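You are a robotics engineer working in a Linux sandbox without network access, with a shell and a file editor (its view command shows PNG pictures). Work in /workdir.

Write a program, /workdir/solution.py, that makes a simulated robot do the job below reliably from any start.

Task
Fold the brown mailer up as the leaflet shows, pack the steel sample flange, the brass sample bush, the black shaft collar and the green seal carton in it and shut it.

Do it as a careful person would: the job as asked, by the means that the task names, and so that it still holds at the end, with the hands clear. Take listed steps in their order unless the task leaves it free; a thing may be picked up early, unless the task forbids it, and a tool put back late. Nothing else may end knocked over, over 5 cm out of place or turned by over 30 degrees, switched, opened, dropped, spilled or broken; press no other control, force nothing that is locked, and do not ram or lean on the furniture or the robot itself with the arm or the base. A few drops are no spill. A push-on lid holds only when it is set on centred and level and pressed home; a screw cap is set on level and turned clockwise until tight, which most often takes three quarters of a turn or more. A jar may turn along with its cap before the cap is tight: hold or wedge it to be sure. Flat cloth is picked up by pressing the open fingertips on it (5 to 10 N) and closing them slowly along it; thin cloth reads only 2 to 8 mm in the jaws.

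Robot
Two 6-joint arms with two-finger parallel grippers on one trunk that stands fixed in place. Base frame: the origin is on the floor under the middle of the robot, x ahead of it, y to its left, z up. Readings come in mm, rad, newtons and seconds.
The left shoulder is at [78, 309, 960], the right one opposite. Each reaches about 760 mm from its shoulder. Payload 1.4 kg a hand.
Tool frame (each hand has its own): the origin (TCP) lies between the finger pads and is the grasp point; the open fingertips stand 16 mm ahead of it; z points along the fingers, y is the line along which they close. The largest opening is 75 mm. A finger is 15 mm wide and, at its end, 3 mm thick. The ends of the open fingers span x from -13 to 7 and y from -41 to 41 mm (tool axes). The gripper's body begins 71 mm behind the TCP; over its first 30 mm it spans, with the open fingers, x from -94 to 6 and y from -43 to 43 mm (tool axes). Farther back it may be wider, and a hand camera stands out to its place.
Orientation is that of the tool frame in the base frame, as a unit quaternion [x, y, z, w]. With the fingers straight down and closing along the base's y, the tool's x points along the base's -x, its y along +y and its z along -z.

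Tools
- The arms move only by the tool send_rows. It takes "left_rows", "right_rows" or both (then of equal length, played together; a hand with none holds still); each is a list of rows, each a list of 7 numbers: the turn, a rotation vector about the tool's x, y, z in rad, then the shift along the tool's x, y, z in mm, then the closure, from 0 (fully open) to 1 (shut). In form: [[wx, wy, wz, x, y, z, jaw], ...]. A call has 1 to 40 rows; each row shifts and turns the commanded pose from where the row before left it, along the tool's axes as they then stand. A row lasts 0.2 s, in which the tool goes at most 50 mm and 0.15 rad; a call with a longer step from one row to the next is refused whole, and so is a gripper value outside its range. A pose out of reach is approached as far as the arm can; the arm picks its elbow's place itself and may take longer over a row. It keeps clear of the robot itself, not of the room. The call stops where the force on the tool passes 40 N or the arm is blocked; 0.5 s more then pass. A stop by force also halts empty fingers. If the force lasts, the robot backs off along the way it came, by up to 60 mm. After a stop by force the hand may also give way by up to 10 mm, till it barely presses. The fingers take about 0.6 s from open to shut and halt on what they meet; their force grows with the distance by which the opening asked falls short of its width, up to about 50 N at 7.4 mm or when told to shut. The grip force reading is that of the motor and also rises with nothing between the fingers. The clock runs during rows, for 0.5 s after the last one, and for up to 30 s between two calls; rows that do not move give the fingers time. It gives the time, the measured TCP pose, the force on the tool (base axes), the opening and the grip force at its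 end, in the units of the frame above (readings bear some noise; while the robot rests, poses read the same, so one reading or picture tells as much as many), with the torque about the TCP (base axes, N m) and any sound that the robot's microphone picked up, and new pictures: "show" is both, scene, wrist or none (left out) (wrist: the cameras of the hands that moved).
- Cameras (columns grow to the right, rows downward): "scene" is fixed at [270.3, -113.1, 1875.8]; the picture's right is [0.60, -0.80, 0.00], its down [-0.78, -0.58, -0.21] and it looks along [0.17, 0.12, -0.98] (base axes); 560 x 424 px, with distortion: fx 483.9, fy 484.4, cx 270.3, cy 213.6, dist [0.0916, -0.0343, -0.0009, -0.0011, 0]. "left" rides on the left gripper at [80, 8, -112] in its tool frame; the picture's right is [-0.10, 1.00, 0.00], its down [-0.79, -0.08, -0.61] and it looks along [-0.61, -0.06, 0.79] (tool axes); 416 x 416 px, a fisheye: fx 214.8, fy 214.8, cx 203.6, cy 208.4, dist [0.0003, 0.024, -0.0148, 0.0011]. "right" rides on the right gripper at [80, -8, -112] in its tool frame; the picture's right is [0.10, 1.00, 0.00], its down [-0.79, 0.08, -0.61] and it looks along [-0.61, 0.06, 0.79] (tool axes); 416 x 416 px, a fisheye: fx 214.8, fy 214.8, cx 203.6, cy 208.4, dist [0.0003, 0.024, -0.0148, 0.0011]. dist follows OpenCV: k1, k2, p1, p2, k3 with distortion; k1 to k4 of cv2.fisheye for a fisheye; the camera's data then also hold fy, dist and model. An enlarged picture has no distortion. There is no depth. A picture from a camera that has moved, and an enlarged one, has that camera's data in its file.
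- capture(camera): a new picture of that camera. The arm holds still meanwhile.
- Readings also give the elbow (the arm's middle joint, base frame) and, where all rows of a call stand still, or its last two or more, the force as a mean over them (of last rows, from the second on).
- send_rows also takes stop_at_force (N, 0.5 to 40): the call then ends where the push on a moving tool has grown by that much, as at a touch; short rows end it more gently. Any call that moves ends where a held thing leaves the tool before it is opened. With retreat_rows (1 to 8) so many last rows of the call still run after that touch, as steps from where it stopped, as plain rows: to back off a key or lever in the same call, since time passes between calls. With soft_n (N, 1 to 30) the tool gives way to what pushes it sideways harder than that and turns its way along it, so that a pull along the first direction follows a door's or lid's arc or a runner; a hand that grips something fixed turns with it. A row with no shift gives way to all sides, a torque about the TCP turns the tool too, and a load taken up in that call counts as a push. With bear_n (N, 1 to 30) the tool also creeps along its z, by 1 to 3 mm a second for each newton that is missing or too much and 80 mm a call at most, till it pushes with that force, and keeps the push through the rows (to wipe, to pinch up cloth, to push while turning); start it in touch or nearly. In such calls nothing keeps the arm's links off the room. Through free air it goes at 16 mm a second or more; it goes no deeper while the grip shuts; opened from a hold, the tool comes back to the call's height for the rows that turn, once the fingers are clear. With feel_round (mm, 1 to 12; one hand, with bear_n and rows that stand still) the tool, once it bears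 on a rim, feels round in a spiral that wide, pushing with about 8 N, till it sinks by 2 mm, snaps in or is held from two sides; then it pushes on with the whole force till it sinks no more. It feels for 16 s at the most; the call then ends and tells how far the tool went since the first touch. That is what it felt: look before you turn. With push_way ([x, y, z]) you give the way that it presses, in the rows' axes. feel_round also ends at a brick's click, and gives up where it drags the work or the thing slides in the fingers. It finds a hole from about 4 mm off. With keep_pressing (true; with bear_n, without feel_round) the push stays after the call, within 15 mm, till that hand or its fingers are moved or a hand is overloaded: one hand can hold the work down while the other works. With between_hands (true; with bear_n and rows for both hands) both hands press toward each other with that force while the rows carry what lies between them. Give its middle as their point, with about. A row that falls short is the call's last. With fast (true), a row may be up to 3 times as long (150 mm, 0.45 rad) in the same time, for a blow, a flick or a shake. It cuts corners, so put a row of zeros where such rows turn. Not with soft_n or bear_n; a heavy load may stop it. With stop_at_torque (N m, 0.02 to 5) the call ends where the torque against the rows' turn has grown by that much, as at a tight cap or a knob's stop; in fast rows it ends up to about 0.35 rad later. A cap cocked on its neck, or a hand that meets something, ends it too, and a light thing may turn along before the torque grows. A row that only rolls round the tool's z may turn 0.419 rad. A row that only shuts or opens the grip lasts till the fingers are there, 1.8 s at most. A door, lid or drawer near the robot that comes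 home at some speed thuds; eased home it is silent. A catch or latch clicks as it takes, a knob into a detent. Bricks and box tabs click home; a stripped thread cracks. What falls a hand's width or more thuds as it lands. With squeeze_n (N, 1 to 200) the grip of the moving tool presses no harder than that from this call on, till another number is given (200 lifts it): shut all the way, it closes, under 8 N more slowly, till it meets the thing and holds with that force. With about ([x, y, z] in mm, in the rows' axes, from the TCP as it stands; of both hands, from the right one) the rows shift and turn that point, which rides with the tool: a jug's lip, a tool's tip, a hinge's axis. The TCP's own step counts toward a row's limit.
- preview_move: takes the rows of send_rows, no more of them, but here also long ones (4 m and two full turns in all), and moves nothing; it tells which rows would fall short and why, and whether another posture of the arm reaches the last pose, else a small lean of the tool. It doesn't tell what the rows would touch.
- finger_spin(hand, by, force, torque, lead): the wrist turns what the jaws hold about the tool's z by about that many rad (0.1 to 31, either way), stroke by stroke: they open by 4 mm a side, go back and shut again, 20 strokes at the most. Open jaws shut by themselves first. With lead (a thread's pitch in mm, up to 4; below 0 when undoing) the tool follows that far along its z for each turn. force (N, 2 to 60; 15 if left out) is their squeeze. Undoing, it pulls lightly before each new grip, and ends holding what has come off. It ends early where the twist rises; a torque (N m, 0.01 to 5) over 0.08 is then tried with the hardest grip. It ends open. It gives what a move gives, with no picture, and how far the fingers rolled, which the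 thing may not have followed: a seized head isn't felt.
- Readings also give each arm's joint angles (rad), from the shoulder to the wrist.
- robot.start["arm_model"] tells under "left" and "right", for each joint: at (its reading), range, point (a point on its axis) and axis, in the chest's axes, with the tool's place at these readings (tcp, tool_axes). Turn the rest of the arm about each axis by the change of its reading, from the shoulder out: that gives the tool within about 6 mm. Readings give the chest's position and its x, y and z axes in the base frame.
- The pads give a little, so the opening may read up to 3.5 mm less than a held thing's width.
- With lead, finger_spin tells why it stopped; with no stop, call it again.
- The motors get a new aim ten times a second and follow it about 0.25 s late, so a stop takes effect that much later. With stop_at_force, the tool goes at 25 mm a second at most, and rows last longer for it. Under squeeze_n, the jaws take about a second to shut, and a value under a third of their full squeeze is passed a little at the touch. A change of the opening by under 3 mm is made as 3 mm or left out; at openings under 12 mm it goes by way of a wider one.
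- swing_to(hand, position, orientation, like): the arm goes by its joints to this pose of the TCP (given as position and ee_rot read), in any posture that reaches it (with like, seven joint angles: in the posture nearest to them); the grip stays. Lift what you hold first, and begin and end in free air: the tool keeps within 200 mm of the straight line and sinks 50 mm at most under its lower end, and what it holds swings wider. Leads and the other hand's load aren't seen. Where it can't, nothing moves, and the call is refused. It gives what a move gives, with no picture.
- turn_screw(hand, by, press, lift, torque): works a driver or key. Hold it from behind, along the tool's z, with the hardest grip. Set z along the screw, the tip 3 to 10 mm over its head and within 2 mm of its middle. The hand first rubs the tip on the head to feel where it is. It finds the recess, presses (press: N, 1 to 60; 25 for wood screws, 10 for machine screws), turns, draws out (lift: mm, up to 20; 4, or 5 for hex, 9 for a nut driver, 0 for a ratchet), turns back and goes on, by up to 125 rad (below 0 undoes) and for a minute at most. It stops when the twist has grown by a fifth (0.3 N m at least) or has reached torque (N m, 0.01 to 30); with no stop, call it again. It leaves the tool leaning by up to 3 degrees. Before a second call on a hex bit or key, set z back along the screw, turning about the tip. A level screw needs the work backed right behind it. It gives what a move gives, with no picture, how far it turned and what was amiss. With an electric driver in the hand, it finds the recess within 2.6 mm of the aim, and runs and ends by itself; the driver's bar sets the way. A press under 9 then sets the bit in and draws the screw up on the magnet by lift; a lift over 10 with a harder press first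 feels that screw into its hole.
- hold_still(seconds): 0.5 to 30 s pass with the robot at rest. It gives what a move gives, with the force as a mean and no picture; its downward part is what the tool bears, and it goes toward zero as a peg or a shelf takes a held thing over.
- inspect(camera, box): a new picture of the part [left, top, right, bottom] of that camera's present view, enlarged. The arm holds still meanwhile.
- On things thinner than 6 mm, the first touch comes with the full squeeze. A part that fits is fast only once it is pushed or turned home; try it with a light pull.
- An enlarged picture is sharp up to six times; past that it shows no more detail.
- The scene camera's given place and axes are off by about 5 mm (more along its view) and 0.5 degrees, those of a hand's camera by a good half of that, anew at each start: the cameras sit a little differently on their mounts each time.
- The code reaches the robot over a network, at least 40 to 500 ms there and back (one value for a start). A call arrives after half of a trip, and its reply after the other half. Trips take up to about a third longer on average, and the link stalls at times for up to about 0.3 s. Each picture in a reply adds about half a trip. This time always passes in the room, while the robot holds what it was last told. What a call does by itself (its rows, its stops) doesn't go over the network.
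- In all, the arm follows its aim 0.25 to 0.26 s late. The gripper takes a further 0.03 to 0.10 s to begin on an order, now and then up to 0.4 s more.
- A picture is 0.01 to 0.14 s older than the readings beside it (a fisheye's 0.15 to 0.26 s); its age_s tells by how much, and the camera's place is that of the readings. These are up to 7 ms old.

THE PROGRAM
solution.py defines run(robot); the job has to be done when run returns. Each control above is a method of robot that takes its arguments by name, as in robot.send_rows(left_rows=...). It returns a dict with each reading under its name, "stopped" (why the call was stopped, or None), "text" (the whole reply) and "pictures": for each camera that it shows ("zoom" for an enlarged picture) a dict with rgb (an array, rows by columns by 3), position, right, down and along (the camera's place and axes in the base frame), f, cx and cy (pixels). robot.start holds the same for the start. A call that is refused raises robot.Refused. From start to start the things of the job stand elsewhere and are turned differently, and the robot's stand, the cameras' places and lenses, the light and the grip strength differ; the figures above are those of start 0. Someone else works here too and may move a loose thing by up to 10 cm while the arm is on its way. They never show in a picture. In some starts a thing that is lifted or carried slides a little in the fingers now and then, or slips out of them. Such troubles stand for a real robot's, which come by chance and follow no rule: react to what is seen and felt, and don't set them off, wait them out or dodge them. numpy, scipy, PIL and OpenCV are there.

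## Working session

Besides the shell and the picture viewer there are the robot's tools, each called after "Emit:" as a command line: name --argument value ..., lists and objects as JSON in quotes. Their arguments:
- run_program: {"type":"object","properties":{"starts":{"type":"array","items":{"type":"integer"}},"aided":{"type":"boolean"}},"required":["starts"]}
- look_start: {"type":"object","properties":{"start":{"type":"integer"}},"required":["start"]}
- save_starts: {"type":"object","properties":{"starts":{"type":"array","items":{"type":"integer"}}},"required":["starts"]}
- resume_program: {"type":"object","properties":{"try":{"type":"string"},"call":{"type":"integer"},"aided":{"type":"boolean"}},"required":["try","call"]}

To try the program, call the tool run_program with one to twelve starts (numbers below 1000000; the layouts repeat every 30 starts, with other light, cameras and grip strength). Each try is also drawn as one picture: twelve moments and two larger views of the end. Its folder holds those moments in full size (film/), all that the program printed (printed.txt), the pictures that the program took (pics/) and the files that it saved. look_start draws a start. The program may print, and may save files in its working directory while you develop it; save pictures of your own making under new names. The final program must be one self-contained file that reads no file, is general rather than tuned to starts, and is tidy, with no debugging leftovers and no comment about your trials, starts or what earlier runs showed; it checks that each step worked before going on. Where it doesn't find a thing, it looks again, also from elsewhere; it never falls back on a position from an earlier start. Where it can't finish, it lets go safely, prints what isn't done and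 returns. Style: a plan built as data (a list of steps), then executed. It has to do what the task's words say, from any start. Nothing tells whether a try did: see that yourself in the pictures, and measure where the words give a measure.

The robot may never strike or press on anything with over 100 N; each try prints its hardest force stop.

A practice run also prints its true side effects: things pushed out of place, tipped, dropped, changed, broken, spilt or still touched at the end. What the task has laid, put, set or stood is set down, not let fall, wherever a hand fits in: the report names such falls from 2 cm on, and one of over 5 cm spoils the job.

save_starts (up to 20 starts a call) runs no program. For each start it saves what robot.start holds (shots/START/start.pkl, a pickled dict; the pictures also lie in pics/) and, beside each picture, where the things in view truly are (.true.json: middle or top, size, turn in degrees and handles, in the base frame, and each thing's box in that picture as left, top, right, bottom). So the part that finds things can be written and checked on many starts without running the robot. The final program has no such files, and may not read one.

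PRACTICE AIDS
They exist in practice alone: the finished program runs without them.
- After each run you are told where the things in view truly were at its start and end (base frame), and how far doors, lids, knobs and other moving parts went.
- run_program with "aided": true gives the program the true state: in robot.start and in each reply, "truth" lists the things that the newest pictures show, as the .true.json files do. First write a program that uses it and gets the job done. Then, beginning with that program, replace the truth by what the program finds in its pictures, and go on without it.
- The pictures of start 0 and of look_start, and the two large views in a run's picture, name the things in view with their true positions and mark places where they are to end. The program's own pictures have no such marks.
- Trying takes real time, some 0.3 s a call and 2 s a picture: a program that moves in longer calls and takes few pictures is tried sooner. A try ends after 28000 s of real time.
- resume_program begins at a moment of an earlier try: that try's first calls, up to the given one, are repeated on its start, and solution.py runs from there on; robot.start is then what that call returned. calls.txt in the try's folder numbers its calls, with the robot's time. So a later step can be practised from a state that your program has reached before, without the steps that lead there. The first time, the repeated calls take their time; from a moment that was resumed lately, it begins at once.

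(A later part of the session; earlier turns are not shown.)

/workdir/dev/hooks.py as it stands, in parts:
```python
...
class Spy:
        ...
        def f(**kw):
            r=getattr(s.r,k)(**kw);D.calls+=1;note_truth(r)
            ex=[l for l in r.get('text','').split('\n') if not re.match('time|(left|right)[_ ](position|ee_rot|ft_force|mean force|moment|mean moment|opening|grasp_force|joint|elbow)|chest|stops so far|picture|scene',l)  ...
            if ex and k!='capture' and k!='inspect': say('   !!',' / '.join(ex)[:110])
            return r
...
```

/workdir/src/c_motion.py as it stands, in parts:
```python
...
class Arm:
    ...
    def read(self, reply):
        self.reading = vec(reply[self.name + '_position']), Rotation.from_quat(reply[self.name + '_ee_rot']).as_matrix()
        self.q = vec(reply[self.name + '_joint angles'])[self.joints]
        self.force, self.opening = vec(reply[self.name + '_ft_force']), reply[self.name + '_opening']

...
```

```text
truly, at the start (base frame, mm): brown mailer middle [340.0, 5.0, 721.0], turned -111.0 degrees; steel sample flange middle [405.0, 369.0, 729.0], turned -105.0 degrees; brown mailer inside top [344.0, 4.0, 723.0], turned -111.0 degrees; brass sample bush middle [452.0, 275.0, 730.0], turned 50.0 degrees; black shaft collar middle [546.0, -225.0, 729.0], turned -11.0 degrees; green seal carton middle [413.0, -379.0, 729.0], turned 164.0 degrees; brown mailer left wall top middle [397.0, 150.0, 721.0], turned to -0.0 degrees (shut 90.0, open 0.0); brown mailer left inner wall middle [408.0, 179.0, 721.0], turned to -0.0 degrees (shut 90.0, open 0.0); brown mailer left front ear middle [308.0, 139.0, 721.0], turned to -0.0 degrees (shut 90.0, open 0.0); brown mailer left outer wall middle [385.0, 119.0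, 721.0], turned to -0.0 degrees (shut 90.0, open 0.0); brown mailer left back ear middle [455.0, 81.0, 721.0], turned to 0.0 degrees (shut 90.0, open 0.0); brown mailer front wall middle [266.0, 34.0, 721.0], turned to 0.0 degrees (shut 90.0, open 0.0); brown mailer right wall top middle [284.0, -139.0, 721.0], turned to -0.0 degrees (shut 90.0, open 0.0); brown mailer right inner wall middle [273.0, -168.0, 721.0], turned to -0.0 degrees (shut 90.0, open 0.0); brown mailer right outer wall middle [296.0, -109.0, 721.0], turned to -0.0 degrees (shut 90.0, open 0.0); brown mailer right back ear middle [373.0, -128.0, 721.0], turned to 0.0 degrees (shut 90.0, open 0.0)
truly, at the end (base frame, mm): brown mailer left wall top middle [397.0, 97.0, 779.0], turned to 91.7 degrees (shut 90.0, open 0.0); brown mailer right wall top middle [393.0, -83.0, 779.0], turned to 91.1 degrees (shut 90.0, open 0.0); brown mailer left lid wing middle [397.0, 87.0, 756.0], turned to 95.1 degrees (shut 90.0, open 0.0); brown mailer right lid wing middle [394.0, -74.0, 756.0], turned to 93.1 degrees (shut 90.0, open 0.0); brown mailer right outer wall middle [392.0, -86.0, 751.0], turned to 89.5 degrees (shut 90.0, open 0.0); brown mailer left outer wall middle [397.0, 101.0, 751.0], turned to 89.5 degrees (shut 90.0, open 0.0); brown mailer left inner wall middle [396.0, 94.0, 751.0], turned to 87.6 degrees (shut 90.0, open 0.0); brown mailer right inner wall middle [393.0, -79.0, 751.0], turned to 88.2 degrees (shut 90.0, open 0.0); brown mailer lid middle [395.0, 7.0, 777.0], turned to 91.4 degrees (shut 90.0, open 0.0); brown mailer front wall middle [343.0, 8.0, 750.0], turned to 89.1 degrees (shut 90.0, open 0.0); brown mailer back wall middle [445.0, 6.0, 751.0], turned to 91.3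 degrees (shut 90.0, open 0.0)
truly, parts that move: brown mailer left wall top turns from 90 (shut) to 0 (open) degrees: -0 at the start, -0.1 to 98.3 on the way, 91.7 at the end; brown mailer left inner wall turns from 90 (shut) to 0 (open) degrees: -0 at the start, -0 to 108.5 on the way, 87.6 at the end; brown mailer left front ear turns from 90 (shut) to 0 (open) degrees: -0 at the start, -9.3 to 161.4 on the way, 89.5 at the end; brown mailer left outer wall turns from 90 (shut) to 0 (open) degrees: -0 at the start, -0 to 90.5 on the way, 89.5 at the end; brown mailer left back ear turns from 90 (shut) to 0 (open) degrees: 0 at the start, -18.2 to 158.8 on the way, 89.5 at the end; brown mailer front wall turns from 90 (shut) to 0 (open) degrees: 0 at the start, 0 to 140.9 on the way, 89.1 at the end; brown mailer right wall top turns from 90 (shut) to 0 (open) degrees: -0 at the start, -0 to 94.8 on the way, 91.1 at the end; brown mailer right inner wall turns from 90 (shut) to 0 (open) degrees: -0 at the start, -0 to 113.2 on the way, 88.2 at the end
Could not clear the left of the table: the brass sample bush is not in the fingers.
The mailer is folded, packed and shut.

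start 39: the program ran to its end; ended at 1033 s after 586 calls; force stops 0; side effects: none; picture: runs/073_start39/film.png
truly, at the start (base frame, mm): brown mailer middle [443.0, -66.0, 721.0], turned -100.0 degrees; steel sample flange middle [561.0, 138.0, 729.0], turned 101.0 degrees; brown mailer inside top [447.0, -66.0, 723.0], turned -100.0 degrees; brass sample bush middle [507.0, 231.0, 730.0], turned -64.0 degrees; black shaft collar middle [527.0, -385.0, 729.0], turned 174.0 degrees; green seal carton middle [428.0, -337.0, 729.0], turned 178.0 degrees; brown mailer right front ear middle [346.0, -163.0, 721.0], turned to -0.0 degrees (shut 90.0, open 0.0); brown mailer right wall top middle [417.0, -218.0, 721.0], turned to -0.0 degrees (shut 90.0, open 0.0); brown mailer right outer wall middle [423.0, -186.0, 721.0], turned to -0.0 degrees (shut 90.0, open 0.0); brown mailer right inner wall middle [412.0, -249.0, 721.0], turned to -0.0 degrees (shut 90.0, open 0.0); brown mailer front wall middle [364.0, -52.0, 721.0], turned to 0.0 degrees (shut 90.0, open 0.0); brown mailer right back ear middle [502.0, -190.0, 721.0], turned to 0.0 degrees (shut 90.0, open 0.0); brown mailer back wall middle [523.0, -79.0, 721.0], turned to -0.0 degrees (shut 90.0, open 0.0); brown mailer right lid wing middle [583.0, -194.0, 721.0], turned to 0.0 degrees (shut 90.0, open 0.0); brown mailer left front ear middle [385.0, 59.0, 721.0], turned to -0.0 degrees (shut 90.0, open 0.0); brown mailer lid middle [601.0, -93.0, 721.0], turned to -0.0 degrees (shut 90.0, open 0.0)
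truly, at the end (base frame, mm): brown mailer right wall top middle [387.0, -88.0, 779.0], turned to 91.6 degrees (shut 90.0, open 0.0); brown mailer left wall top middle [400.0, 91.0, 779.0], turned to 91.6 degrees (shut 90.0, open 0.0); brown mailer right lid wing middle [388.0, -79.0, 756.0], turned to 93.8 degrees (shut 90.0, open 0.0); brown mailer right outer wall middle [386.0, -92.0, 751.0], turned to 89.5 degrees (shut 90.0, open 0.0); brown mailer right inner wall middle [387.0, -85.0, 751.0], turned to 87.7 degrees (shut 90.0, open 0.0); brown mailer left lid wing middle [400.0, 82.0, 756.0], turned to 92.6 degrees (shut 90.0, open 0.0); brown mailer left outer wall middle [400.0, 95.0, 751.0], turned to 89.5 degrees (shut 90.0, open 0.0); brown mailer left inner wall middle [400.0, 88.0, 751.0], turned to 87.6 degrees (shut 90.0, open 0.0); brown mailer lid middle [394.0, 1.0, 777.0], turned to 91.3 degrees (shut 90.0, open 0.0); brown mailer front wall middle [341.0, 5.0, 750.0], turned to 89.1 degrees (shut 90.0, open 0.0); brown mailer back wall middle [444.0, -2.0, 751.0], turned to 91.3 degrees (shut 90.0, open 0.0)
truly, parts that move: brown mailer right front ear turns from 90 (shut) to 0 (open) degrees: -0 at the start, -12.2 to 160.8 on the way, 89.4 at the end; brown mailer right wall top turns from 90 (shut) to 0 (open) degrees: -0 at the start, -0 to 98 on the way, 91.6 at the end; brown mailer right outer wall turns from 90 (shut) to 0 (open) degrees: -0 at the start, -0 to 90.6 on the way, 89.5 at the end; brown mailer right inner wall turns from 90 (shut) to 0 (open) degrees: -0 at the start, -0 to 111.5 on the way, 87.7 at the end; brown mailer front wall turns from 90 (shut) to 0 (open) degrees: 0 at the start, 0 to 142.2 on the way, 89.1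 at the end; brown mailer right back ear turns from 90 (shut) to 0 (open) degrees: 0 at the start, -17.5 to 166.4 on the way, 89.5 at the end; brown mailer back wall turns from 90 (shut) to 0 (open) degrees: -0 at the start, -0.1 to 144 on the way, 91.3 at the end; brown mailer right lid wing turns from 90 (shut) to 0 (open) degrees: 0 at the start, 0 to 172 on the way, 93.8 at the end
The mailer is folded, packed and shut.

start 41: the program ran to its end; ended at 1173 s after 631 calls; force stops 0; side effects: none; picture: runs/073_start41/film.png
truly, at the start (base frame, mm): brown mailer middle [470.0, -146.0, 721.0], turned -53.0 degrees; steel sample flange middle [533.0, 315.0, 729.0], turned 157.0 degrees; brown mailer inside top [474.0, -144.0, 723.0], turned -53.0 degrees; brass sample bush middle [483.0, 210.0, 730.0], turned 140.0 degrees; black shaft collar middle [455.0, -424.0, 729.0], turned 147.0 degrees; green seal carton middle [669.0, -376.0, 729.0], turned -179.0 degrees; brown mailer left front ear middle [340.0, -103.0, 721.0], turned to -0.0 degrees (shut 90.0, open 0.0); brown mailer front wall middle [406.0, -194.0, 721.0], turned to 0.0 degrees (shut 90.0, open 0.0); brown mailer left outer wall middle [397.0, -48.0, 721.0], turned to -0.0 degrees (shut 90.0, open 0.0); brown mailer left wall top middle [378.0, -22.0, 721.0], turned to -0.0 degrees (shut 90.0, open 0.0); brown mailer left inner wall middle [359.0, 4.0, 721.0], turned to -0.0 degrees (shut 90.0, open 0.0); brown mailer right front ear middle [474.0, -283.0, 721.0], turned to -0.0 degrees (shut 90.0, open 0.0); brown mailer left back ear middle [467.0, -9.0, 721.0], turned to 0.0 degrees (shut 90.0, open 0.0); brown mailer back wall middle [535.0, -98.0, 721.0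], turned to -0.0 degrees (shut 90.0, open 0.0); brown mailer right outer wall middle [544.0, -244.0, 721.0], turned to -0.0 degrees (shut 90.0, open 0.0); brown mailer right wall top middle [563.0, -270.0, 721.0], turned to -0.0 degrees (shut 90.0, open 0.0)
truly, at the end (base frame, mm): brown mailer right wall top middle [401.0, -96.0, 779.0], turned to 91.4 degrees (shut 90.0, open 0.0); brown mailer left wall top middle [411.0, 85.0, 779.0], turned to 91.5 degrees (shut 90.0, open 0.0); brown mailer right lid wing middle [402.0, -86.0, 756.0], turned to 92.7 degrees (shut 90.0, open 0.0); brown mailer right outer wall middle [400.0, -99.0, 751.0], turned to 89.5 degrees (shut 90.0, open 0.0); brown mailer right inner wall middle [401.0, -92.0, 751.0], turned to 87.9 degrees (shut 90.0, open 0.0); brown mailer left lid wing middle [412.0, 76.0, 756.0], turned to 92.1 degrees (shut 90.0, open 0.0); brown mailer left outer wall middle [411.0, 88.0, 751.0], turned to 89.5 degrees (shut 90.0, open 0.0); brown mailer left inner wall middle [411.0, 81.0, 751.0], turned to 87.8 degrees (shut 90.0, open 0.0); brown mailer lid middle [406.0, -5.0, 777.0], turned to 91.4 degrees (shut 90.0, open 0.0); brown mailer front wall middle [354.0, -2.0, 750.0], turned to 89.1 degrees (shut 90.0, open 0.0); brown mailer back wall middle [457.0, -8.0, 751.0], turned to 91.3 degrees (shut 90.0, open 0.0)
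truly, parts that move: brown mailer left front ear turns from 90 (shut) to 0 (open) degrees: -0 at the start, -6.7 to 161.2 on the way, 89.4 at the end; brown mailer front wall turns from 90 (shut) to 0 (open) degrees: 0 at the start, 0 to 139.7 on the way, 89.1 at the end; brown mailer left outer wall turns from 90 (shut) to 0 (open) degrees: -0 at the start, -0 to 90.5 on the way, 89.5 at the end; brown mailer left wall top turns from 90 (shut) to 0 (open) degrees: -0 at the start, -0.1 to 98.5 on the way, 91.5 at the end; brown mailer left inner wall turns from 90 (shut) to 0 (open) degrees: -0 at the start, -0 to 109.1 on the way, 87.8 at the end; brown mailer right front ear turns from 90 (shut) to 0 (open) degrees: -0 at the start, -6.7 to 160.8 on the way, 89.4 at the end; brown mailer left back ear turns from 90 (shut) to 0 (open) degrees: 0 at the start, -17.3 to 158.7 on the way, 89.5 at the end; brown mailer back wall turns from 90 (shut) to 0 (open) degrees: -0 at the start, -0.1 to 144 on the way, 91.3 at the end
Could not bring the blank to the work place: the blank does not follow the hands.
The mailer is folded, packed and shut.

start 49: the program ran to its end; ended at 1002 s after 587 calls; force stops 0; side effects: none; picture: runs/073_start49/film.png
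truly, at the start (base frame, mm): brown mailer middle [489.0, 8.0, 721.0], turned 47.0 degrees; steel sample flange middle [636.0, 334.0, 729.0], turned -141.0 degrees; brown mailer inside top [487.0, 11.0, 723.0], turned 47.0 degrees; brass sample bush middle [448.0, 278.0, 730.0], turned -3.0 degrees; black shaft collar middle [612.0, -355.0, 729.0], turned -134.0 degrees; green seal carton middle [504.0, -324.0, 729.0], turned 122.0 degrees; brown mailer tuck flap middle [318.0, 169.0, 721.0], turned to -0.0 degrees (shut 90.0, open 0.0); brown mailer lid middle [373.0, 117.0, 721.0], turned to -0.0 degrees (shut 90.0, open 0.0); brown mailer right lid wing middle [443.0, 193.0, 721.0], turned to 0.0 degrees (shut 90.0, open 0.0); brown mailer left inner wall middle [362.0, -128.0, 721.0], turned to -0.0 degrees (shut 90.0, open 0.0); brown mailer left wall top middle [383.0, -105.0, 721.0], turned to -0.0 degrees (shut 90.0, open 0.0); brown mailer left outer wall middle [406.0, -81.0, 721.0], turned to -0.0 degrees (shut 90.0, open 0.0); brown mailer back wall middle [431.0, 63.0, 721.0], turned to -0.0 degrees (shut 90.0, open 0.0); brown mailer left back ear middle [355.0, -20.0, 721.0], turned to 0.0 degrees (shut 90.0, open 0.0); brown mailer right back ear middle [509.0, 144.0, 721.0], turned to 0.0 degrees (shut 90.0, open 0.0); brown mailer left lid wing middle [302.0, 42.0, 721.0], turned to 0.0 degrees (shut 90.0, open 0.0)
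truly, at the end (base frame, mm): brown mailer right wall top middle [409.0, -92.0, 779.0], turned to 90.7 degrees (shut 90.0, open 0.0); brown mailer left wall top middle [413.0, 89.0, 780.0], turned to 89.2 degrees (shut 90.0, open 0.0); brown mailer right lid wing middle [410.0, -83.0, 756.0], turned to 92.9 degrees (shut 90.0, open 0.0); brown mailer right outer wall middle [409.0, -95.0, 751.0], turned to 89.5 degrees (shut 90.0, open 0.0); brown mailer right inner wall middle [409.0, -88.0, 751.0], turned to 88.5 degrees (shut 90.0, open 0.0); brown mailer left lid wing middle [414.0, 79.0, 756.0], turned to 93.6 degrees (shut 90.0, open 0.0); brown mailer left outer wall middle [414.0, 92.0, 751.0], turned to 89.5 degrees (shut 90.0, open 0.0); brown mailer left inner wall middle [413.0, 85.0, 751.0], turned to 90.1 degrees (shut 90.0, open 0.0); brown mailer lid middle [412.0, -2.0, 777.0], turned to 91.4 degrees (shut 90.0, open 0.0); brown mailer front wall middle [359.0, 0.0, 750.0], turned to 89.1 degrees (shut 90.0, open 0.0); brown mailer back wall middle [462.0, -3.0, 751.0], turned to 91.3 degrees (shut 90.0, open 0.0)
truly, parts that move: brown mailer tuck flap turns from 90 (shut) to 0 (open) degrees: -0 at the start, -2.5 to 118.1 on the way, 88.2 at the end; brown mailer lid turns from 90 (shut) to 0 (open) degrees: -0 at the start, -16.6 to 91.4 on the way, 91.4 at the end; brown mailer right lid wing turns from 90 (shut) to 0 (open) degrees: 0 at the start, 0 to 171.9 on the way, 92.9 at the end; brown mailer left inner wall turns from 90 (shut) to 0 (open) degrees: -0 at the start, -0 to 110.4 on the way, 90.1 at the end; brown mailer left wall top turns from 90 (shut) to 0 (open) degrees: -0 at the start, -0 to 98.4 on the way, 89.2 at the end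; brown mailer left outer wall turns from 90 (shut) to 0 (open) degrees: -0 at the start, -0 to 90.5 on the way, 89.5 at the end; brown mailer back wall turns from 90 (shut) to 0 (open) degrees: -0 at the start, -0.1 to 143.9 on the way, 91.3 at the end; brown mailer left back ear turns from 90 (shut) to 0 (open) degrees: 0 at the start, -17.3 to 161.1 on the way, 89.5 at the end
The mailer is folded, packed and shut.

start 50: the program ran to its end; ended at 1069 s after 562 calls; force stops 0; side effects: none; picture: runs/073_start50/film.png
truly, at the start (base frame, mm): brown mailer middle [535.0, -125.0, 721.0], turned 49.0 degrees; steel sample flange middle [460.0, 132.0, 729.0], turned -83.0 degrees; brown mailer inside top [532.0, -122.0, 723.0], turned 49.0 degrees; brass sample bush middle [578.0, 81.0, 730.0], turned 38.0 degrees; black shaft collar middle [578.0, -409.0, 729.0], turned 104.0 degrees; green seal carton middle [491.0, -465.0, 729.0], turned 131.0 degrees; brown mailer left inner wall middle [413.0, -265.0, 721.0], turned to -0.0 degrees (shut 90.0, open 0.0); brown mailer left wall top middle [433.0, -241.0, 721.0], turned to -0.0 degrees (shut 90.0, open 0.0)
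truly, at the end (base frame, mm): brown mailer left wall top middle [393.0, 102.0, 779.0], turned to 91.9 degrees (shut 90.0, open 0.0); brown mailer right wall top middle [387.0, -79.0, 779.0], turned to 91.5 degrees (shut 90.0, open 0.0); brown mailer left lid wing middle [394.0, 92.0, 756.0], turned to 93.3 degrees (shut 90.0, open 0.0); brown mailer right lid wing middle [388.0, -69.0, 756.0], turned to 93.8 degrees (shut 90.0, open 0.0); brown mailer left outer wall middle [393.0, 105.0, 751.0], turned to 89.5 degrees (shut 90.0, open 0.0); brown mailer left inner wall middle [393.0, 98.0, 751.0], turned to 87.3 degrees (shut 90.0, open 0.0); brown mailer right outer wall middle [386.0, -82.0, 751.0], turned to 89.5 degrees (shut 90.0, open 0.0); brown mailer right inner wall middle [387.0, -75.0, 751.0], turned to 87.7 degrees (shut 90.0, open 0.0); brown mailer lid middle [390.0, 12.0, 777.0], turned to 91.4 degrees (shut 90.0, open 0.0); brown mailer front wall middle [338.0, 13.0, 750.0], turned to 89.1 degrees (shut 90.0, open 0.0); brown mailer back wall middle [441.0, 10.0, 751.0], turned to 91.3 degrees (shut 90.0, open 0.0)
truly, parts that move: brown mailer left inner wall turns from 90 (shut) to 0 (open) degrees: -0 at the start, -0 to 109.4 on the way, 87.3 at the end; brown mailer left wall top turns from 90 (shut) to 0 (open) degrees: -0 at the start, -0 to 98.3 on the way, 91.9 at the end; brown mailer left outer wall turns from 90 (shut) to 0 (open) degrees: -0 at the start, -0 to 90.6 on the way, 89.5 at the end; brown mailer left front ear turns from 90 (shut) to 0 (open) degrees: -0 at the start, -14.9 to 161.3 on the way, 89.4 at the end; brown mailer left back ear turns from 90 (shut) to 0 (open) degrees: 0 at the start, -21.6 to 162.6 on the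 way, 89.4 at the end; brown mailer left lid wing turns from 90 (shut) to 0 (open) degrees: 0 at the start, -3.2 to 172 on the way, 93.3 at the end; brown mailer front wall turns from 90 (shut) to 0 (open) degrees: 0 at the start, 0 to 143.6 on the way, 89.1 at the end; brown mailer back wall turns from 90 (shut) to 0 (open) degrees: -0 at the start, -0.1 to 145.6 on the way, 91.3 at the end
The mailer is folded, packed and shut.

start 52: the program ran to its end; ended at 1020 s after 589 calls; force stops 0; side effects: none; picture: runs/073_start52/film.png
truly, at the start (base frame, mm): brown mailer middle [480.0, -49.0, 721.0], turned 35.0 degrees; steel sample flange middle [552.0, 298.0, 729.0], turned -51.0 degrees; brown mailer inside top [478.0, -46.0, 723.0], turned 35.0 degrees; brass sample bush middle [357.0, 329.0, 730.0], turned -48.0 degrees; black shaft collar middle [374.0, -241.0, 729.0], turned 33.0 degrees; green seal carton middle [593.0, -240.0, 729.0], turned -100.0 degrees; brown mailer left inner wall middle [327.0, -156.0, 721.0], turned to -0.0 degrees (shut 90.0, open 0.0); brown mailer left wall top middle [353.0, -138.0, 721.0], turned to -0.0 degrees (shut 90.0, open 0.0); brown mailer left outer wall middle [380.0, -119.0, 721.0], turned to -0.0 degrees (shut 90.0, open 0.0); brown mailer left front ear middle [433.0, -178.0, 721.0], turned to -0.0 degrees (shut 90.0, open 0.0); brown mailer left back ear middle [342.0, -49.0, 721.0], turned to 0.0 degrees (shut 90.0, open 0.0); brown mailer tuck flap middle [345.0, 143.0, 721.0], turned to -0.0 degrees (shut 90.0, open 0.0); brown mailer lid middle [388.0, 82.0, 721.0], turned to -0.0 degrees (shut 90.0, open 0.0); brown mailer front wall middle [526.0, -115.0, 721.0], turned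 to 0.0 degrees (shut 90.0, open 0.0); brown mailer left lid wing middle [304.0, 23.0, 721.0], turned to 0.0 degrees (shut 90.0, open 0.0); brown mailer back wall middle [434.0, 17.0, 721.0], turned to -0.0 degrees (shut 90.0, open 0.0)
truly, at the end (base frame, mm): brown mailer right wall top middle [378.0, -82.0, 779.0], turned to 90.6 degrees (shut 90.0, open 0.0); brown mailer left wall top middle [389.0, 99.0, 779.0], turned to 91.4 degrees (shut 90.0, open 0.0); brown mailer right lid wing middle [379.0, -72.0, 756.0], turned to 94.2 degrees (shut 90.0, open 0.0); brown mailer left lid wing middle [390.0, 89.0, 756.0], turned to 93.1 degrees (shut 90.0, open 0.0); brown mailer right outer wall middle [377.0, -85.0, 751.0], turned to 89.5 degrees (shut 90.0, open 0.0); brown mailer right inner wall middle [378.0, -78.0, 751.0], turned to 88.7 degrees (shut 90.0, open 0.0); brown mailer left outer wall middle [390.0, 102.0, 751.0], turned to 89.5 degrees (shut 90.0, open 0.0); brown mailer left inner wall middle [389.0, 95.0, 751.0], turned to 87.9 degrees (shut 90.0, open 0.0); brown mailer lid middle [384.0, 9.0, 777.0], turned to 91.4 degrees (shut 90.0, open 0.0); brown mailer front wall middle [332.0, 12.0, 750.0], turned to 89.1 degrees (shut 90.0, open 0.0); brown mailer tuck flap middle [335.0, 12.0, 749.0], turned to 88.2 degrees (shut 90.0, open 0.0); brown mailer back wall middle [434.0, 5.0, 751.0], turned to 91.3 degrees (shut 90.0, open 0.0)
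truly, parts that move: brown mailer left inner wall turns from 90 (shut) to 0 (open) degrees: -0 at the start, -0 to 109.3 on the way, 87.9 at the end; brown mailer left wall top turns from 90 (shut) to 0 (open) degrees: -0 at the start, -0 to 98.2 on the way, 91.4 at the end; brown mailer left outer wall turns from 90 (shut) to 0 (open) degrees: -0 at the start, -0 to 90.5 on the way, 89.5 at the end; brown mailer left front ear turns from 90 (shut) to 0 (open) degrees: -0 at the start, -14 to 161 on the way, 89.5 at the end; brown mailer left back ear turns from 90 (shut) to 0 (open) degrees: 0 at the start, -20.4 to 161.6 on the way, 89.5 at the end; brown mailer tuck flap turns from 90 (shut) to 0 (open) degrees: -0 at the start, -2.3 to 117.9 on the way, 88.2 at the end; brown mailer lid turns from 90 (shut) to 0 (open) degrees: -0 at the start, -19.5 to 91.4 on the way, 91.4 at the end; brown mailer front wall turns from 90 (shut) to 0 (open) degrees: 0 at the start, 0 to 143.2 on the way, 89.1 at the end
The mailer is folded, packed and shut.
```

```bash
cd /workdir; awk '/ 7 fold the front/{f=1} f' runs/073_start34/log.txt | cut -c1-150 | head -40; echo; awk '/6 bring/{f=1} / 7 fold/{f=0} f' runs/073_start41/log.txt | grep '@' | cut -c1-120
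```

```text
== c173 t329 7 fold the front wall up
c174 L 25,32,85 e0,-0,2 F-2,0,0
c175 L 25,31,15 e-0,-1,1 F-0,1,2
c176 L 22,34,-4 e-3,2,-7 F-0,-1,16
c177 R 27,-116,70 e2,0,0 F-1,1,0
c178 R 25,-116,13 e0,-0,-1 F-2,-1,1
c179 R 24,-116,-0 e-1,-0,-0 F-2,-0,3
c180 R 24,-105,0 e-0,2,0 F-2,-11,2 L 22,31,-3 e-3,-1,-6 F-0,4,17
c181 R 21,-87,40 e-3,-12,-9 F-2,-12,5 L 21,33,-3 e-4,1,-6 F0,5,16 fw=45 @399,-41,-4,0
c182 R 22,-133,50 e1,-1,-0 F3,1,-2 L 20,35,-5 e-5,3,-8 F0,2,17 fw=18
c183 R 24,-150,60 e-1,-0,-0 F1,-0,0 op39
c184 R 23,-127,12 e-2,1,-0 F-0,-1,1 op21
c185 R 23,-103,4 e-2,-0,-0 F2,-0,-1
c186 R 24,-80,36 e-1,-0,3 F2,-7,-3 L 21,34,-3 e-4,2,-6 F-2,5,21 fw=48 bw=2 @399,-41,-4,2
c187 R 24,-46,45 e-1,3,0 F1,-5,-1 L 21,34,-4 e-4,2,-7 F-0,0,17 fw=98 @399,-41,-4,0
c188 R 23,-21,31 e-2,-1,1 F-3,-5,6 L 21,34,-4 e-4,2,-7 F-0,0,17 fw=136
c189 R 21,-26,22 e-2,-5,-10 F1,-2,10 L 18,32,50 e-3,-2,4 F1,-0,-1 lfe=-7 fw=140 rfe=-7
c190 L 10,203,88 e0,3,-2 F-0,-0,-1
   look c192 err -1,1,-0.4 fw 141(140) rfe -9(-7) lfe -9(-7)
== c192 t365 8 fold the back wall up
c193 L 11,269,70 e1,1,-0 F-2,0,-0
c194 L 8,268,13 e-2,0,-1 F0,-0,2
c195 L 5,268,-4 e-5,1,-4 F0,1,3
c196 L 6,264,-4 e0,6,0 F0,9,4 R 21,-26,17 e-6,-4,-15 F0,-3,8 lfe=-1 fw=136 rfe=-1 @398,-31,-3,0
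c197 L 5,246,78 e-1,-1,0 F-1,5,0 R 21,-27,16 e-5,-4,-15 F1,-5,8 bw=12 lid=14 fl=5
c198 L 5,211,119 e-1,-9,-3 F0,2,-1 R 21,-27,16 e-5,-4,-15 F1,-3,8 lid=36
c199 L 5,280,128 e-0,-1,-2 F1,-0,-0 bw=-0 lid=9 fl=1
c200 L 13,301,70 e3,1,-0 F-2,-2,1
   look c202 err -3,0,-0.7 bw -1(-0) lid 10(9) fl 0(1)
c203 L 7,299,68 e-3,-1,-2 F1,0,-0
c204 L 11,228,8 e1,2,-2 F3,2,-2 lid=16
c205 L 9,147,153 e-1,-2,5 F0,2,0 R 19,-44,1 e-12,-14,-31 F2,-2,7 fw=95 @396,-25,-3,35
c206 R 18,-45,0 e-12,-14,-31 F2,1,4 fw=91 @358,-46,4,95
c207 L 7,129,24 e-3,-1,-2 F1,0,-1 fw=82 lid=11 @285,-32,2,33
   !! heard: thud, thud
c208 L 11,58,54 e1,-12,14 F1,-0,-2 R 18,-44,1 e-12,-13,-30 F0,-1,4 @313,-2,-165,158
c209 L 7,37,46 e-3,-7,2 F0,0,-2 R 19,-44,1 e-12,-13,-30 F1,-2,6
c210 L 9,19,31 e-1,-0,-0 F-2,1,0 R 19,-44,1 e-12,-13,-30 F-0,-1,5
c211 L -4,29,-4 e-14,12,-31 F-0,3,9
c213 L -4,187,83 e-0,2,-2 F-0,-1,-1

c96 R -106,-59,1 e-7,-6,-2 F3,2,5 L -260,58,-2 e-8,-3,-5 F4,0,8 @387,-52,-51,0
c103 R 61,9,2 e-7,-22,-1 F0,-7,13 L -123,71,-0 e-3,10,-3 F2,5,8 @400,-35,-24,0
c110 R 66,-44,2 e16,-1,-1 F-3,-2,7 L -79,104,-1 e-12,-2,-4 F4,3,7 @399,-42,-11,0
c124 R 30,-53,1 e3,-2,-2 F-5,-2,10 L -35,130,-0 e-9,-1,-3 F5,2,7 @399,-46,-7,0
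c152 R 14,-52,1 e-3,-3,-2 F-4,-1,9 L -20,141,-1 e-8,3,-4 F4,1,5 @399,-47,-5,0
```

```bash
cd /workdir && cat > dev/hold.py <<'E'
import re,glob,sys
for d in sorted(sum([glob.glob('/workdir/runs/%s*'%r) for r in sys.argv[1:]],[])):
    t=open(d+'/log.txt').read();P=re.split(r'(?m)^== ',t)
    a=[p for p in P if re.match(r'c\d+ t\d+ 7 fold',p)];b=[p for p in P if re.match(r'c\d+ t\d+ 8 fold',p)]
    if not a or not b: continue
    R=lambda p:re.findall(r' R (\S+) e(\S+) F(\S+)',p);f=lambda r:'%s/%s/%s'%tuple(x.split(',',1)[1] for x in r)
    ra,rb=R(a[0]),R(b[0]);at=re.findall(r'@(\S+)',a[0])[-1:]+re.findall(r'@(\S+)',b[0])
    print(d[-11:].replace('_start','.').split('/')[-1],f(ra[-2]),'>',f(ra[-1]),'|',f(rb[0]),'>',f(rb[min(3,len(rb)-1)]),'|',*[x.split(',')[1] for x in at])
E
python3 dev/hold.py 069 072 073
```

```text
069.19 -23,28/-4,-2/-5,4 > -24,21/-1,-7/-2,9 | -24,21/0,-7/-3,9 > -23,19/-1,-8/-1,10 | -41
069.20 -23,29/-4,-0/-5,6 > -24,22/-1,-7/-2,12 | -23,21/-1,-9/-4,12 > -22,19/-1,-10/-1,12 | -28
069.22 -23,30/-4,-0/-5,5 > -23,25/0,-4/-2,9 | -21,24/1,-6/-3,9 > -20,24/2,-6/0,9 | -33
069.23 -23,30/-3,0/-6,4 > -23,24/-0,-6/-2,11 | -20,24/1,-7/-3,10 > -20,22/0,-8/-2,11 | -49 -35
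069.25 -21,31/-2,1/-6,6 > -25,23/-4,-8/-1,8 | -22,22/-3,-9/-3,7 > -22,21/-3,-10/-1,10 | -43 -28
069.26 -20,31/-1,1/-4,5 > -21,23/-0,-7/-2,11 | -20,22/1,-8/-5,10 > -19,21/1,-10/-1,11 | -44 -26
069.28 -20,30/-1,0/-6,7 > -25,21/-5,-9/-2,9 | -24,21/-4,-10/-5,8 > -25,20/-4,-10/-2,11 | -50 -29
069.29 -20,30/-1,0/-5,7 > -19,26/0,-4/-2,10 | -19,25/1,-5/-4,10 > -17,24/1,-6/-1,11 | -45 -35
069.30 -20,31/-0,2/-5,6 > -18,24/1,-7/-2,10 | -17,23/4,-8/-3,10 > -17,22/4,-9/-1,10 | -43 -40 -26
069.37 -22,29/-3,-0/-6,5 > -24,23/-2,-7/-2,9 | -24,22/-1,-8/-4,9 > -23,21/-1,-8/-1,10 | -44 -42 -25
069.40 -19,32/0,2/-4,6 > -21,25/-3,-7/-1,8 | -21,24/-1,-8/-4,9 > -20,23/-1,-9/-2,8 | -43 -25
072.31 -20,29/-1,-1/-4,4 > -23,19/-2,-10/-2,11 | -23,18/-2,-11/-5,11 > -22,17/-2,-12/-2,12 | -46 -28
072.32 -23,28/-4,-2/-5,4 > -23,21/0,-6/-1,12 | -24,20/1,-7/-2,10 > -22,19/1,-8/-1,12 | -21
072.42 -21,29/-2,-0/-4,6 > -26,20/-5,-9/-2,8 | -26,20/-4,-9/-3,8 > -25,19/-5,-10/-2,10 | -49 -29
072.43 -22,29/-3,-1/-6,5 > -23,24/-1,-5/-0,9 | -23,23/1,-5/-3,9 > -22,22/0,-7/-1,11 | -38 -24
072.44 -24,29/-5,-1/-6,6 > -26,22/-2,-8/-0,9 | -24,21/-1,-9/-3,8 > -24,21/-1,-9/0,11 | -50 -32
072.45 -22,30/-2,-0/-5,4 > -25,20/-4,-9/-2,8 | -23,18/-1,-12/-3,6 > -32,17/-5,-12/-3,12 | -40 -41 -40 -40 -40 -40 -24
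072.46 -23,29/-4,-1/-6,6 > -24,23/-1,-6/-1,10 | -23,23/0,-7/-4,7 > -22,22/1,-7/-1,11 | -49 -47 -33
072.47 -20,31/-1,1/-5,6 > -24,22/-3,-9/-1,8 | -22,21/-3,-10/-4,10 > -21,20/-3,-11/-1,10 | -29
072.48 -20,31/-1,2/-4,5 > -20,26/0,-5/-1,8 | -22,25/0,-6/-4,9 > -22,24/-1,-8/-0,8 | -38 -24
072.51 -19,32/0,2/-4,4 > -21,23/-2,-9/-1,8 | -22,23/-2,-9/-5,8 > -20,22/-2,-10/-1,9 | -41 -24
072.57 -23,27/-4,-3/-6,5 > -22,22/1,-5/-3,14 | -23,21/2,-6/-5,14 > -21,20/3,-7/-1,12 | -40 -27
073.33 -20,32/-1,3/-5,4 > -25,22/-5,-10/-1,7 | -24,22/-4,-11/-2,9 > -25,21/-4,-12/-2,10 | -24
073.34 -21,31/-1,1/-5,6 > -26,22/-5,-10/-2,10 | -26,17/-4,-15/-3,8 > -44,1/-14,-31/-2,7 | -41 -31 -25 -46 -32 -2
073.35 -20,30/-1,-0/-6,6 > -19,24/1,-6/-1,11 | -22,24/2,-6/-3,10 > -20,22/3,-7/-0,10 | -37 -27
073.36 -22,30/-3,-0/-5,6 > -22,24/1,-6/-0,9 | -21,23/2,-7/-4,9 > -20,23/2,-7/0,10 | -32
073.38 -21,31/-2,1/-6,6 > -26,22/-5,-9/-2,8 | -25,21/-4,-10/-5,9 > -26,20/-4,-10/-1,10 | -43 -41 -22
073.39 -21,31/-1,1/-6,6 > -24,22/-3,-8/-1,10 | -22,22/-2,-9/-3,10 > -22,22/-3,-9/-1,8 | -27
073.41 -22,29/-3,-1/-6,6 > -27,21/-5,-8/-2,8 | -26,17/-3,-12/-4,9 > -33,17/-5,-12/-2,10 | -40 -40 -40 -24
073.49 -22,28/-3,-1/-6,5 > -24,21/-1,-7/-1,9 | -24,21/-0,-7/-5,8 > -24,20/-0,-9/-1,10 | -42 -27
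073.50 -21,30/-2,1/-5,6 > -23,23/-2,-7/-0,10 | -22,23/-1,-8/-4,10 > -22,22/-1,-8/-2,11 | -25
073.52 -22,30/-3,1/-7,7 > -22,26/-0,-5/-1,10 | -19,25/2,-6/-2,9 > -20,24/1,-7/0,10 | -44 -42 -30
073.84 -22,29/-3,-0/-6,6 > -24,23/-2,-7/-1,8 | -25,22/-2,-8/-4,8 > -23,20/-2,-9/-2,11 | -40 -23
073.87 -21,31/-1,1/-5,6 > -20,25/1,-6/-2,10 | -20,24/2,-7/-4,9 > -19,23/2,-8/-0,11 | -44 -28
```

```bash
cd /workdir && awk '/6 bring/{f=1} / 7 fold/{f=0} f' runs/073_start41/log.txt | grep -E 'R [-0-9]+,[-0-9]+,-?[0-4] |==|TROU' | cut -c1-120; for d in runs/073*; do echo "$(basename $d) $(awk '/6 bring/{f=1} / 7 fold/{f=0} f' $d/log.txt | grep -cE 'R [-0-9]+,[-0-9]+,-?[0-4] ') $(awk '/6 bring/{f=1} / 7 fold/{f=0} f' $d/log.txt | grep -o '@[-0-9,]*' | tr '\n' ' ')"; done; awk '/ 5 clear/{f=1} / 6 bring/{f=0} f' runs/073_start34/log.txt | cut -c1-130 | head -40
```

```text
== c90 t166 6 bring the blank to the work place
c96 R -106,-59,1 e-7,-6,-2 F3,2,5 L -260,58,-2 e-8,-3,-5 F4,0,8 @387,-52,-51,0
c103 R 61,9,2 e-7,-22,-1 F0,-7,13 L -123,71,-0 e-3,10,-3 F2,5,8 @400,-35,-24,0
c110 R 66,-44,2 e16,-1,-1 F-3,-2,7 L -79,104,-1 e-12,-2,-4 F4,3,7 @399,-42,-11,0
c117 R 9,-54,1 e-20,-4,-2 F-7,-1,14 L -28,134,-0 e-0,4,-3 F5,2,6
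c124 R 30,-53,1 e3,-2,-2 F-5,-2,10 L -35,130,-0 e-9,-1,-3 F5,2,7 @399,-46,-7,0
c131 R 7,-54,1 e-14,-5,-2 F-8,-1,14 L -21,139,-1 e-4,2,-4 F5,-0,6
c138 R 19,-53,1 e-0,-2,-2 F-6,-1,10 L -24,138,-1 e-7,1,-4 F5,0,6
c145 R 20,-52,1 e1,-3,-2 F-5,-1,10 L -20,140,-1 e-6,2,-4 F4,1,6
c152 R 14,-52,1 e-3,-3,-2 F-4,-1,9 L -20,141,-1 e-8,3,-4 F4,1,5 @399,-47,-5,0
TROUBLE Trouble('the blank does not follow the hands')
== c153 t310 6 stand clear
== c159 t320 6 bring the blank to the work place
c165 R 13,-51,1 e-3,-2,-2 F-6,-0,11 L -21,142,-1 e-10,3,-4 F4,-1,6
073_start33 3 @383,-13,-55,0 @399,-31,-16,0 @402,-41,-4,0 
073_start34 5 @368,-7,-100,0 @367,-15,-55,0 @385,-27,-18,0 @398,-38,-6,0 @400,-43,-3,0 
073_start35 3 @364,-11,-48,0 @383,-29,-14,0 @396,-40,1,0 
073_start36 4 @360,1,-98,0 @362,-24,-46,0 @381,-39,-12,0 @401,-48,2,0 
073_start38 6 @363,-18,-55,0 @385,-28,-24,0 @387,-28,-22,0 @391,-42,-6,0 @398,-43,-4,0 
073_start39 4 @358,3,-101,0 @355,-20,-54,0 @381,-35,-12,0 @382,-35,-10,0 @391,-44,-3,0 
073_start41 10 @387,-52,-51,0 @400,-35,-24,0 @399,-42,-11,0 @399,-46,-7,0 @399,-47,-5,0 
073_start49 3 @445,-29,46,0 @431,-50,18,0 @424,-43,1,0 
073_start50 3 @436,-41,47,0 @419,-54,14,0 @405,-44,4,0 
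073_start52 3 @425,-35,35,0 @416,-48,19,0 @406,-45,-1,0 
073_start84 4 @370,-2,-91,0 @376,-16,-57,0 @401,-36,-8,0 @406,-41,-3,0 
073_start87 3 @442,-16,63,0 @423,-50,21,0 @422,-52,19,0 @414,-45,4,0 
== c47 t87 5 clear the left of the table
c55 L -280,-81,90 e-1,-0,2 F-0,-0,0 op56
c57 L -275,-80,60 e1,-1,0 F1,-1,0 op56
c58 L -275,-77,39 e2,1,0 F1,1,0 op56
c59 L -276,-81,19 e2,-1,-0 F1,1,0 op56
c60 L -276,-80,20 e2,1,1 F0,-1,2 [flange 451,135,9]
TROUBLE Trouble('the steel sample flange is not in the fingers')
== c60 t108 5 stand clear
c61 L -273,-79,21 e2,0,1 F-0,-2,0 op22
c62 L -276,-114,99 e1,3,4 F0,1,-1 op22
c63 L -277,-113,138 e1,5,8 F-1,0,-2 op22
== c64 t115 5 clear the left of the table
c72 L -276,-74,88 e3,-4,-0 F-1,-2,0 op55
c74 L -273,-70,63 e1,-1,3 F1,1,0 op55
c75 L -273,-69,38 e2,-0,2 F1,0,0 op55
c76 L -275,-68,19 e1,1,1 F0,-0,1 op55
c77 L -275,-68,17 e1,1,-0 F1,-0,-1 op3 [flange 467,131,9]
TROUBLE Trouble('the steel sample flange is not in the fingers')
== c77 t139 5 stand clear
c78 L -275,-69,17 e0,-1,-0 F0,-2,1 op25
c79 L -277,-101,95 e0,5,2 F-0,3,-1 op25
c80 L -277,-101,131 e-0,5,1 F-1,-1,-2 op25
== c81 t147 5 clear the left of the table
c89 L -278,-53,87 e0,0,-1 F1,-0,0 op56
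c91 L -276,-50,56 e-3,-1,-4 F-0,-1,0 op56
c92 L -271,-47,42 e-0,1,-0 F-2,-0,1 op56
c93 L -272,-49,20 e1,0,0 F-0,-1,1 op56
   !! stopped in row 1 (left hand): the held thing left the tool; the commanded pose is now the measured one
c95 L -273,-48,19 e-1,2,-0 F1,-0,2 [flange 482,126,9]
TROUBLE Trouble('the steel sample flange is not in the fingers')
== c95 t173 5 stand clear
c96 L -274,-47,18 e-0,0,-1 F-0,-2,0 op22
c97 L -277,-85,93 e-1,-0,-1 F2,3,-0 op22
c98 L -278,-88,131 e-2,-3,1 F-0,0,-2 op22
== c99 t180 5 clear the left of the table
c107 L -277,-34,90 e-1,3,2 F-1,-2,0 op56
c109 L -273,-36,62 e-0,-0,2 F-1,-2,1 op56
c110 L -272,-34,39 e0,1,2 F0,1,1 op56
c111 L -273,-36,17 e-0,0,-1 F0,1,0 op56
c112 L -272,-37,15 e1,-1,-3 F-1,-0,2 op29
```

```bash
cd /workdir && cat > dev/flange.py <<'E'
import re,glob,sys
for d in sorted(sum([glob.glob('/workdir/runs/%s*'%r) for r in sys.argv[1:]],[])):
    L=open(d+'/log.txt').read().split('\n');o=[]
    for i,l in enumerate(L):
        m=re.search(r' L \S+,(\d+) e\S+ F\S+ op5[456]',l)
        if m and int(m[1])<25:
            z=[]
            for k in L[i+1:i+5]:
                n=re.search(r' L \S+,(\d+) e\S+ F\S+,(-?\d+)(?: op(\d+))?',k)
                if 'TROUBLE' in k or '!!' in k: z.append('X');break
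                if n: z.append('%s/%s'%(n[1],n[3]))
            o.append(m[1]+':'+' '.join(z[:1]+z[2:]))
    print(d.split('/')[-1][1:].replace('_start','.'),' | '.join(o))
E
python3 dev/flange.py 069 072 073; sed -n 40,80p dev/dry2.py | cut -c1-260
```

```text
69.19 18:17/29 14/34 15/29 | 19:18/29 14/35 14/28
69.20 19:17/None | 21:18/29 15/35 14/29 | 19:17/29 16/35 16/29
69.21 19:17/30 14/35 14/29
69.22 19:16/30 13/35 13/29 | 19:17/29 15/35 15/29
69.23 20:20/30 13/34 13/29 | 18:16/29 13/35 14/29
69.25 19:17/None | 19:18/30 14/35 14/29
69.26 18:17/30 12/35 12/30 | 18:18/29 12/35 12/28
69.28 19:19/29 14/35 13/29 | 19:18/30 14/34 14/29
69.29 18:18/29 14/35 14/29 | 18:16/30 14/35 14/29
69.30 18:17/30 14/35 14/29 | 19:17/29 15/35 15/29
69.37 18:17/29 14/35 14/29
69.40 18:18/30 13/34 13/29 | 20:18/30 13/35 13/29
72.31 18:19/30 14/35 14/29 | 18:17/29 14/35 14/29
72.32 19:18/None | 16:16/29 12/35 12/28 | 20:19/None | 20:18/29 11/35 11/28
72.42 18:17/29 13/35 13/29 | 19:17/30 14/34 14/29
72.43 20:19/29 12/35 12/29 | 18:15/29 12/35 12/29
72.44 18:17/30 13/34 14/30
72.45 20:20/29 13/35 13/29 | 18:18/29 13/35 13/29
72.46 17:18/29 14/35 14/29 | 20:19/30 13/36 14/30
72.47 17:17/30 15/34 14/29
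72.48 19:19/29 14/35 14/29 | 19:17/29 15/35 15/29
72.51 19:16/30 13/35 13/29 | 19:17/29 14/35 14/29
72.54 21:18/29 14/35 14/28
72.57 18:18/30 14/35 15/29
73.33 19:17/29 13/35 14/29
73.34 19:20/None | 19:17/3 | 20:X | 17:15/29 11/35 11/28
73.35 18:17/29 13/35 13/29 | 19:18/30 13/35 13/30
73.36 17:17/29 12/34 13/29 | 19:17/30 13/35 14/29
73.38 19:18/30 14/34 13/30 | 19:18/29 14/35 14/29
73.39 19:16/29 14/35 15/29 | 19:18/30 14/34 14/29
73.41 19:17/29 11/35 12/29 | 19:18/29 13/35 13/29
73.49 19:17/30 15/35 15/29 | 19:15/30 14/34 14/29
73.50 20:19/30 16/35 16/29 | 20:18/29 17/35 17/29
73.52 19:17/29 14/35 14/29 | 19:18/29 15/35 15/29
73.84 21:20/29 14/35 14/29 | 21:21/29 15/35 15/29
73.87 19:19/30 14/34 14/29 | 18:16/30 13/35 13/29
def _dry_send(self,poses,hold,**kw):
    m=dict(guard=999,hands=99,table=999,minx=999,maxx=0,joint=9,lean=0,motor=99);pg={};job=D.job
    for i in range(len(next(iter(poses.values())))):
        P={};C={}
        for s,a in self.arm.items():
            if s in poses:
                a.told=poses[s][i][:2];a.jaw=poses[s][i][2];a.q=a.track.pop(0);a.reading=a.nominal(a.q)[:2];a.opening=max(75*(1-a.jaw),getattr(a,'thick',2))
                m['joint']=min(m['joint'],np.minimum(a.q-a.range[:,0],a.range[:,1]-a.q).min());a.qc=a.qcs.pop(0)
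            p,R,_=a.true(a.q);c=cloud(a.name,getattr(a,'jaw',0));mo=motor(a,a.q);C[s]=np.vstack([p+c@R.T,mo]);P[s]=a.nominal(getattr(a,'qc',a.q))[2]
            if s in poses:
                body=np.vstack([C[s][:len(c)][c[:,2]<2],mo]);m['table']=min(m['table'],body[:,2].min()-720);LOW.append(body[body[:,2]<748][::5,:2])
                m['minx']=min(m['minx'],(a.told[0]+c@a.told[1].T)[:,0].min(),P[s][3,0]-10);m['maxx']=max(m['maxx'],C[s][:,0].max())
                if job.box and job.folds.get('back',0)>45:
                    g=min(panel_gap(job.box.local(mo),job.folds).values(),default=99);m['motor']=min(m['motor'],g)
                if job.box and job.folds and (V or Free[0]):
                    for n,d in panel_gap(job.box.local(body),job.folds).items(): pg[a.name[0]+'.'+AB.get(n,n)]=min(pg.get(a.name[0]+'.'+AB.get(n,n),99),d)
        m['guard']=min(m['guard'],guard(P[1],P[-1]));m['hands']=min(m['hands'],cKDTree(C[1][::3]).query(C[-1][::3],distance_upper_bound=99)[0].min())
    m['lean']=Lean[0];Lean[0]=0;self.heard+='click'
    bad=m['guard']<35 or m['hands']<12 or m['minx']<190 or m['joint']<float(__import__('os').environ.get('J',.12)) or m['lean']>1 or m['motor']<8 or m['maxx']>620 or (Free[0] and (m['table']<35 or min(pg.values(),default=99)<GAP))
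    fr=[f for f in traceback.extract_stack() if '/src/' in f.filename and 'c_motion' not in f.filename or f.filename.endswith('script')]
    if V or bad: print('  %s%s %s'%('~' if Free[0] else '',''.join(SIDE[s][0] for s in poses),'/'.join('%s:%d'%(f.name,f.lineno) for f in fr[-2:])),'g%.0f h%.0f t%.0f x%.0f..%.0f j%.2f l%.0f m%.0f'%tuple(m.values()),' '.join('%s:%.0f'%x for x in pg.items() if 
Free=[0];Lean=[0]
_cmd=Arm.command
def command(self,q,aim):
    r=_cmd(self,q,aim);self.__dict__.setdefault('track',[]).append(q+BACKLASH*self.way)
    self.__dict__.setdefault('qcs',[]).append(q+self.true(q,aim.at)[2][:3].T@aim.force/1000/STIFFNESS)
    if not Free[0] or norm(self.true(q,aim.at)[0]-aim.p)<3: Lean[0]=max(Lean[0],np.degrees(norm(turn_of(self.true(q)[1]@aim.R.T))))
    return r
Arm.command=command;Hands.send=_dry_send;Hands.wait=lambda s,t:0;Hands.picture=lambda s,h:{'gains':np.ones(3)}
_swing=Hands.swing
def swing(self,*a,**k):
    Free[0]=1;_swing(self,*a,**k);Free[0]=0
Hands.swing=swing
def _dlook(self,doubtful={},*a,**k): self.folds={**self.folds,**doubtful};return []
Job.look=_dlook
def search_blank(job,cams): job.box=job.box or Frame(D.box[:2],D.box[2])
def sight_of_blank(*a): return 0
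Arm.learn=lambda s,x:np.zeros(9);Arm.corrected=lambda s,c:c
_drag=drag
def drag(job,middle,turn,pull):
    _drag(job,middle,turn,pull);yaw=job.box.yaw+.85*turn;job.box=Frame(middle-rot(Z,yaw)@(0,45,0),yaw);return pull
```

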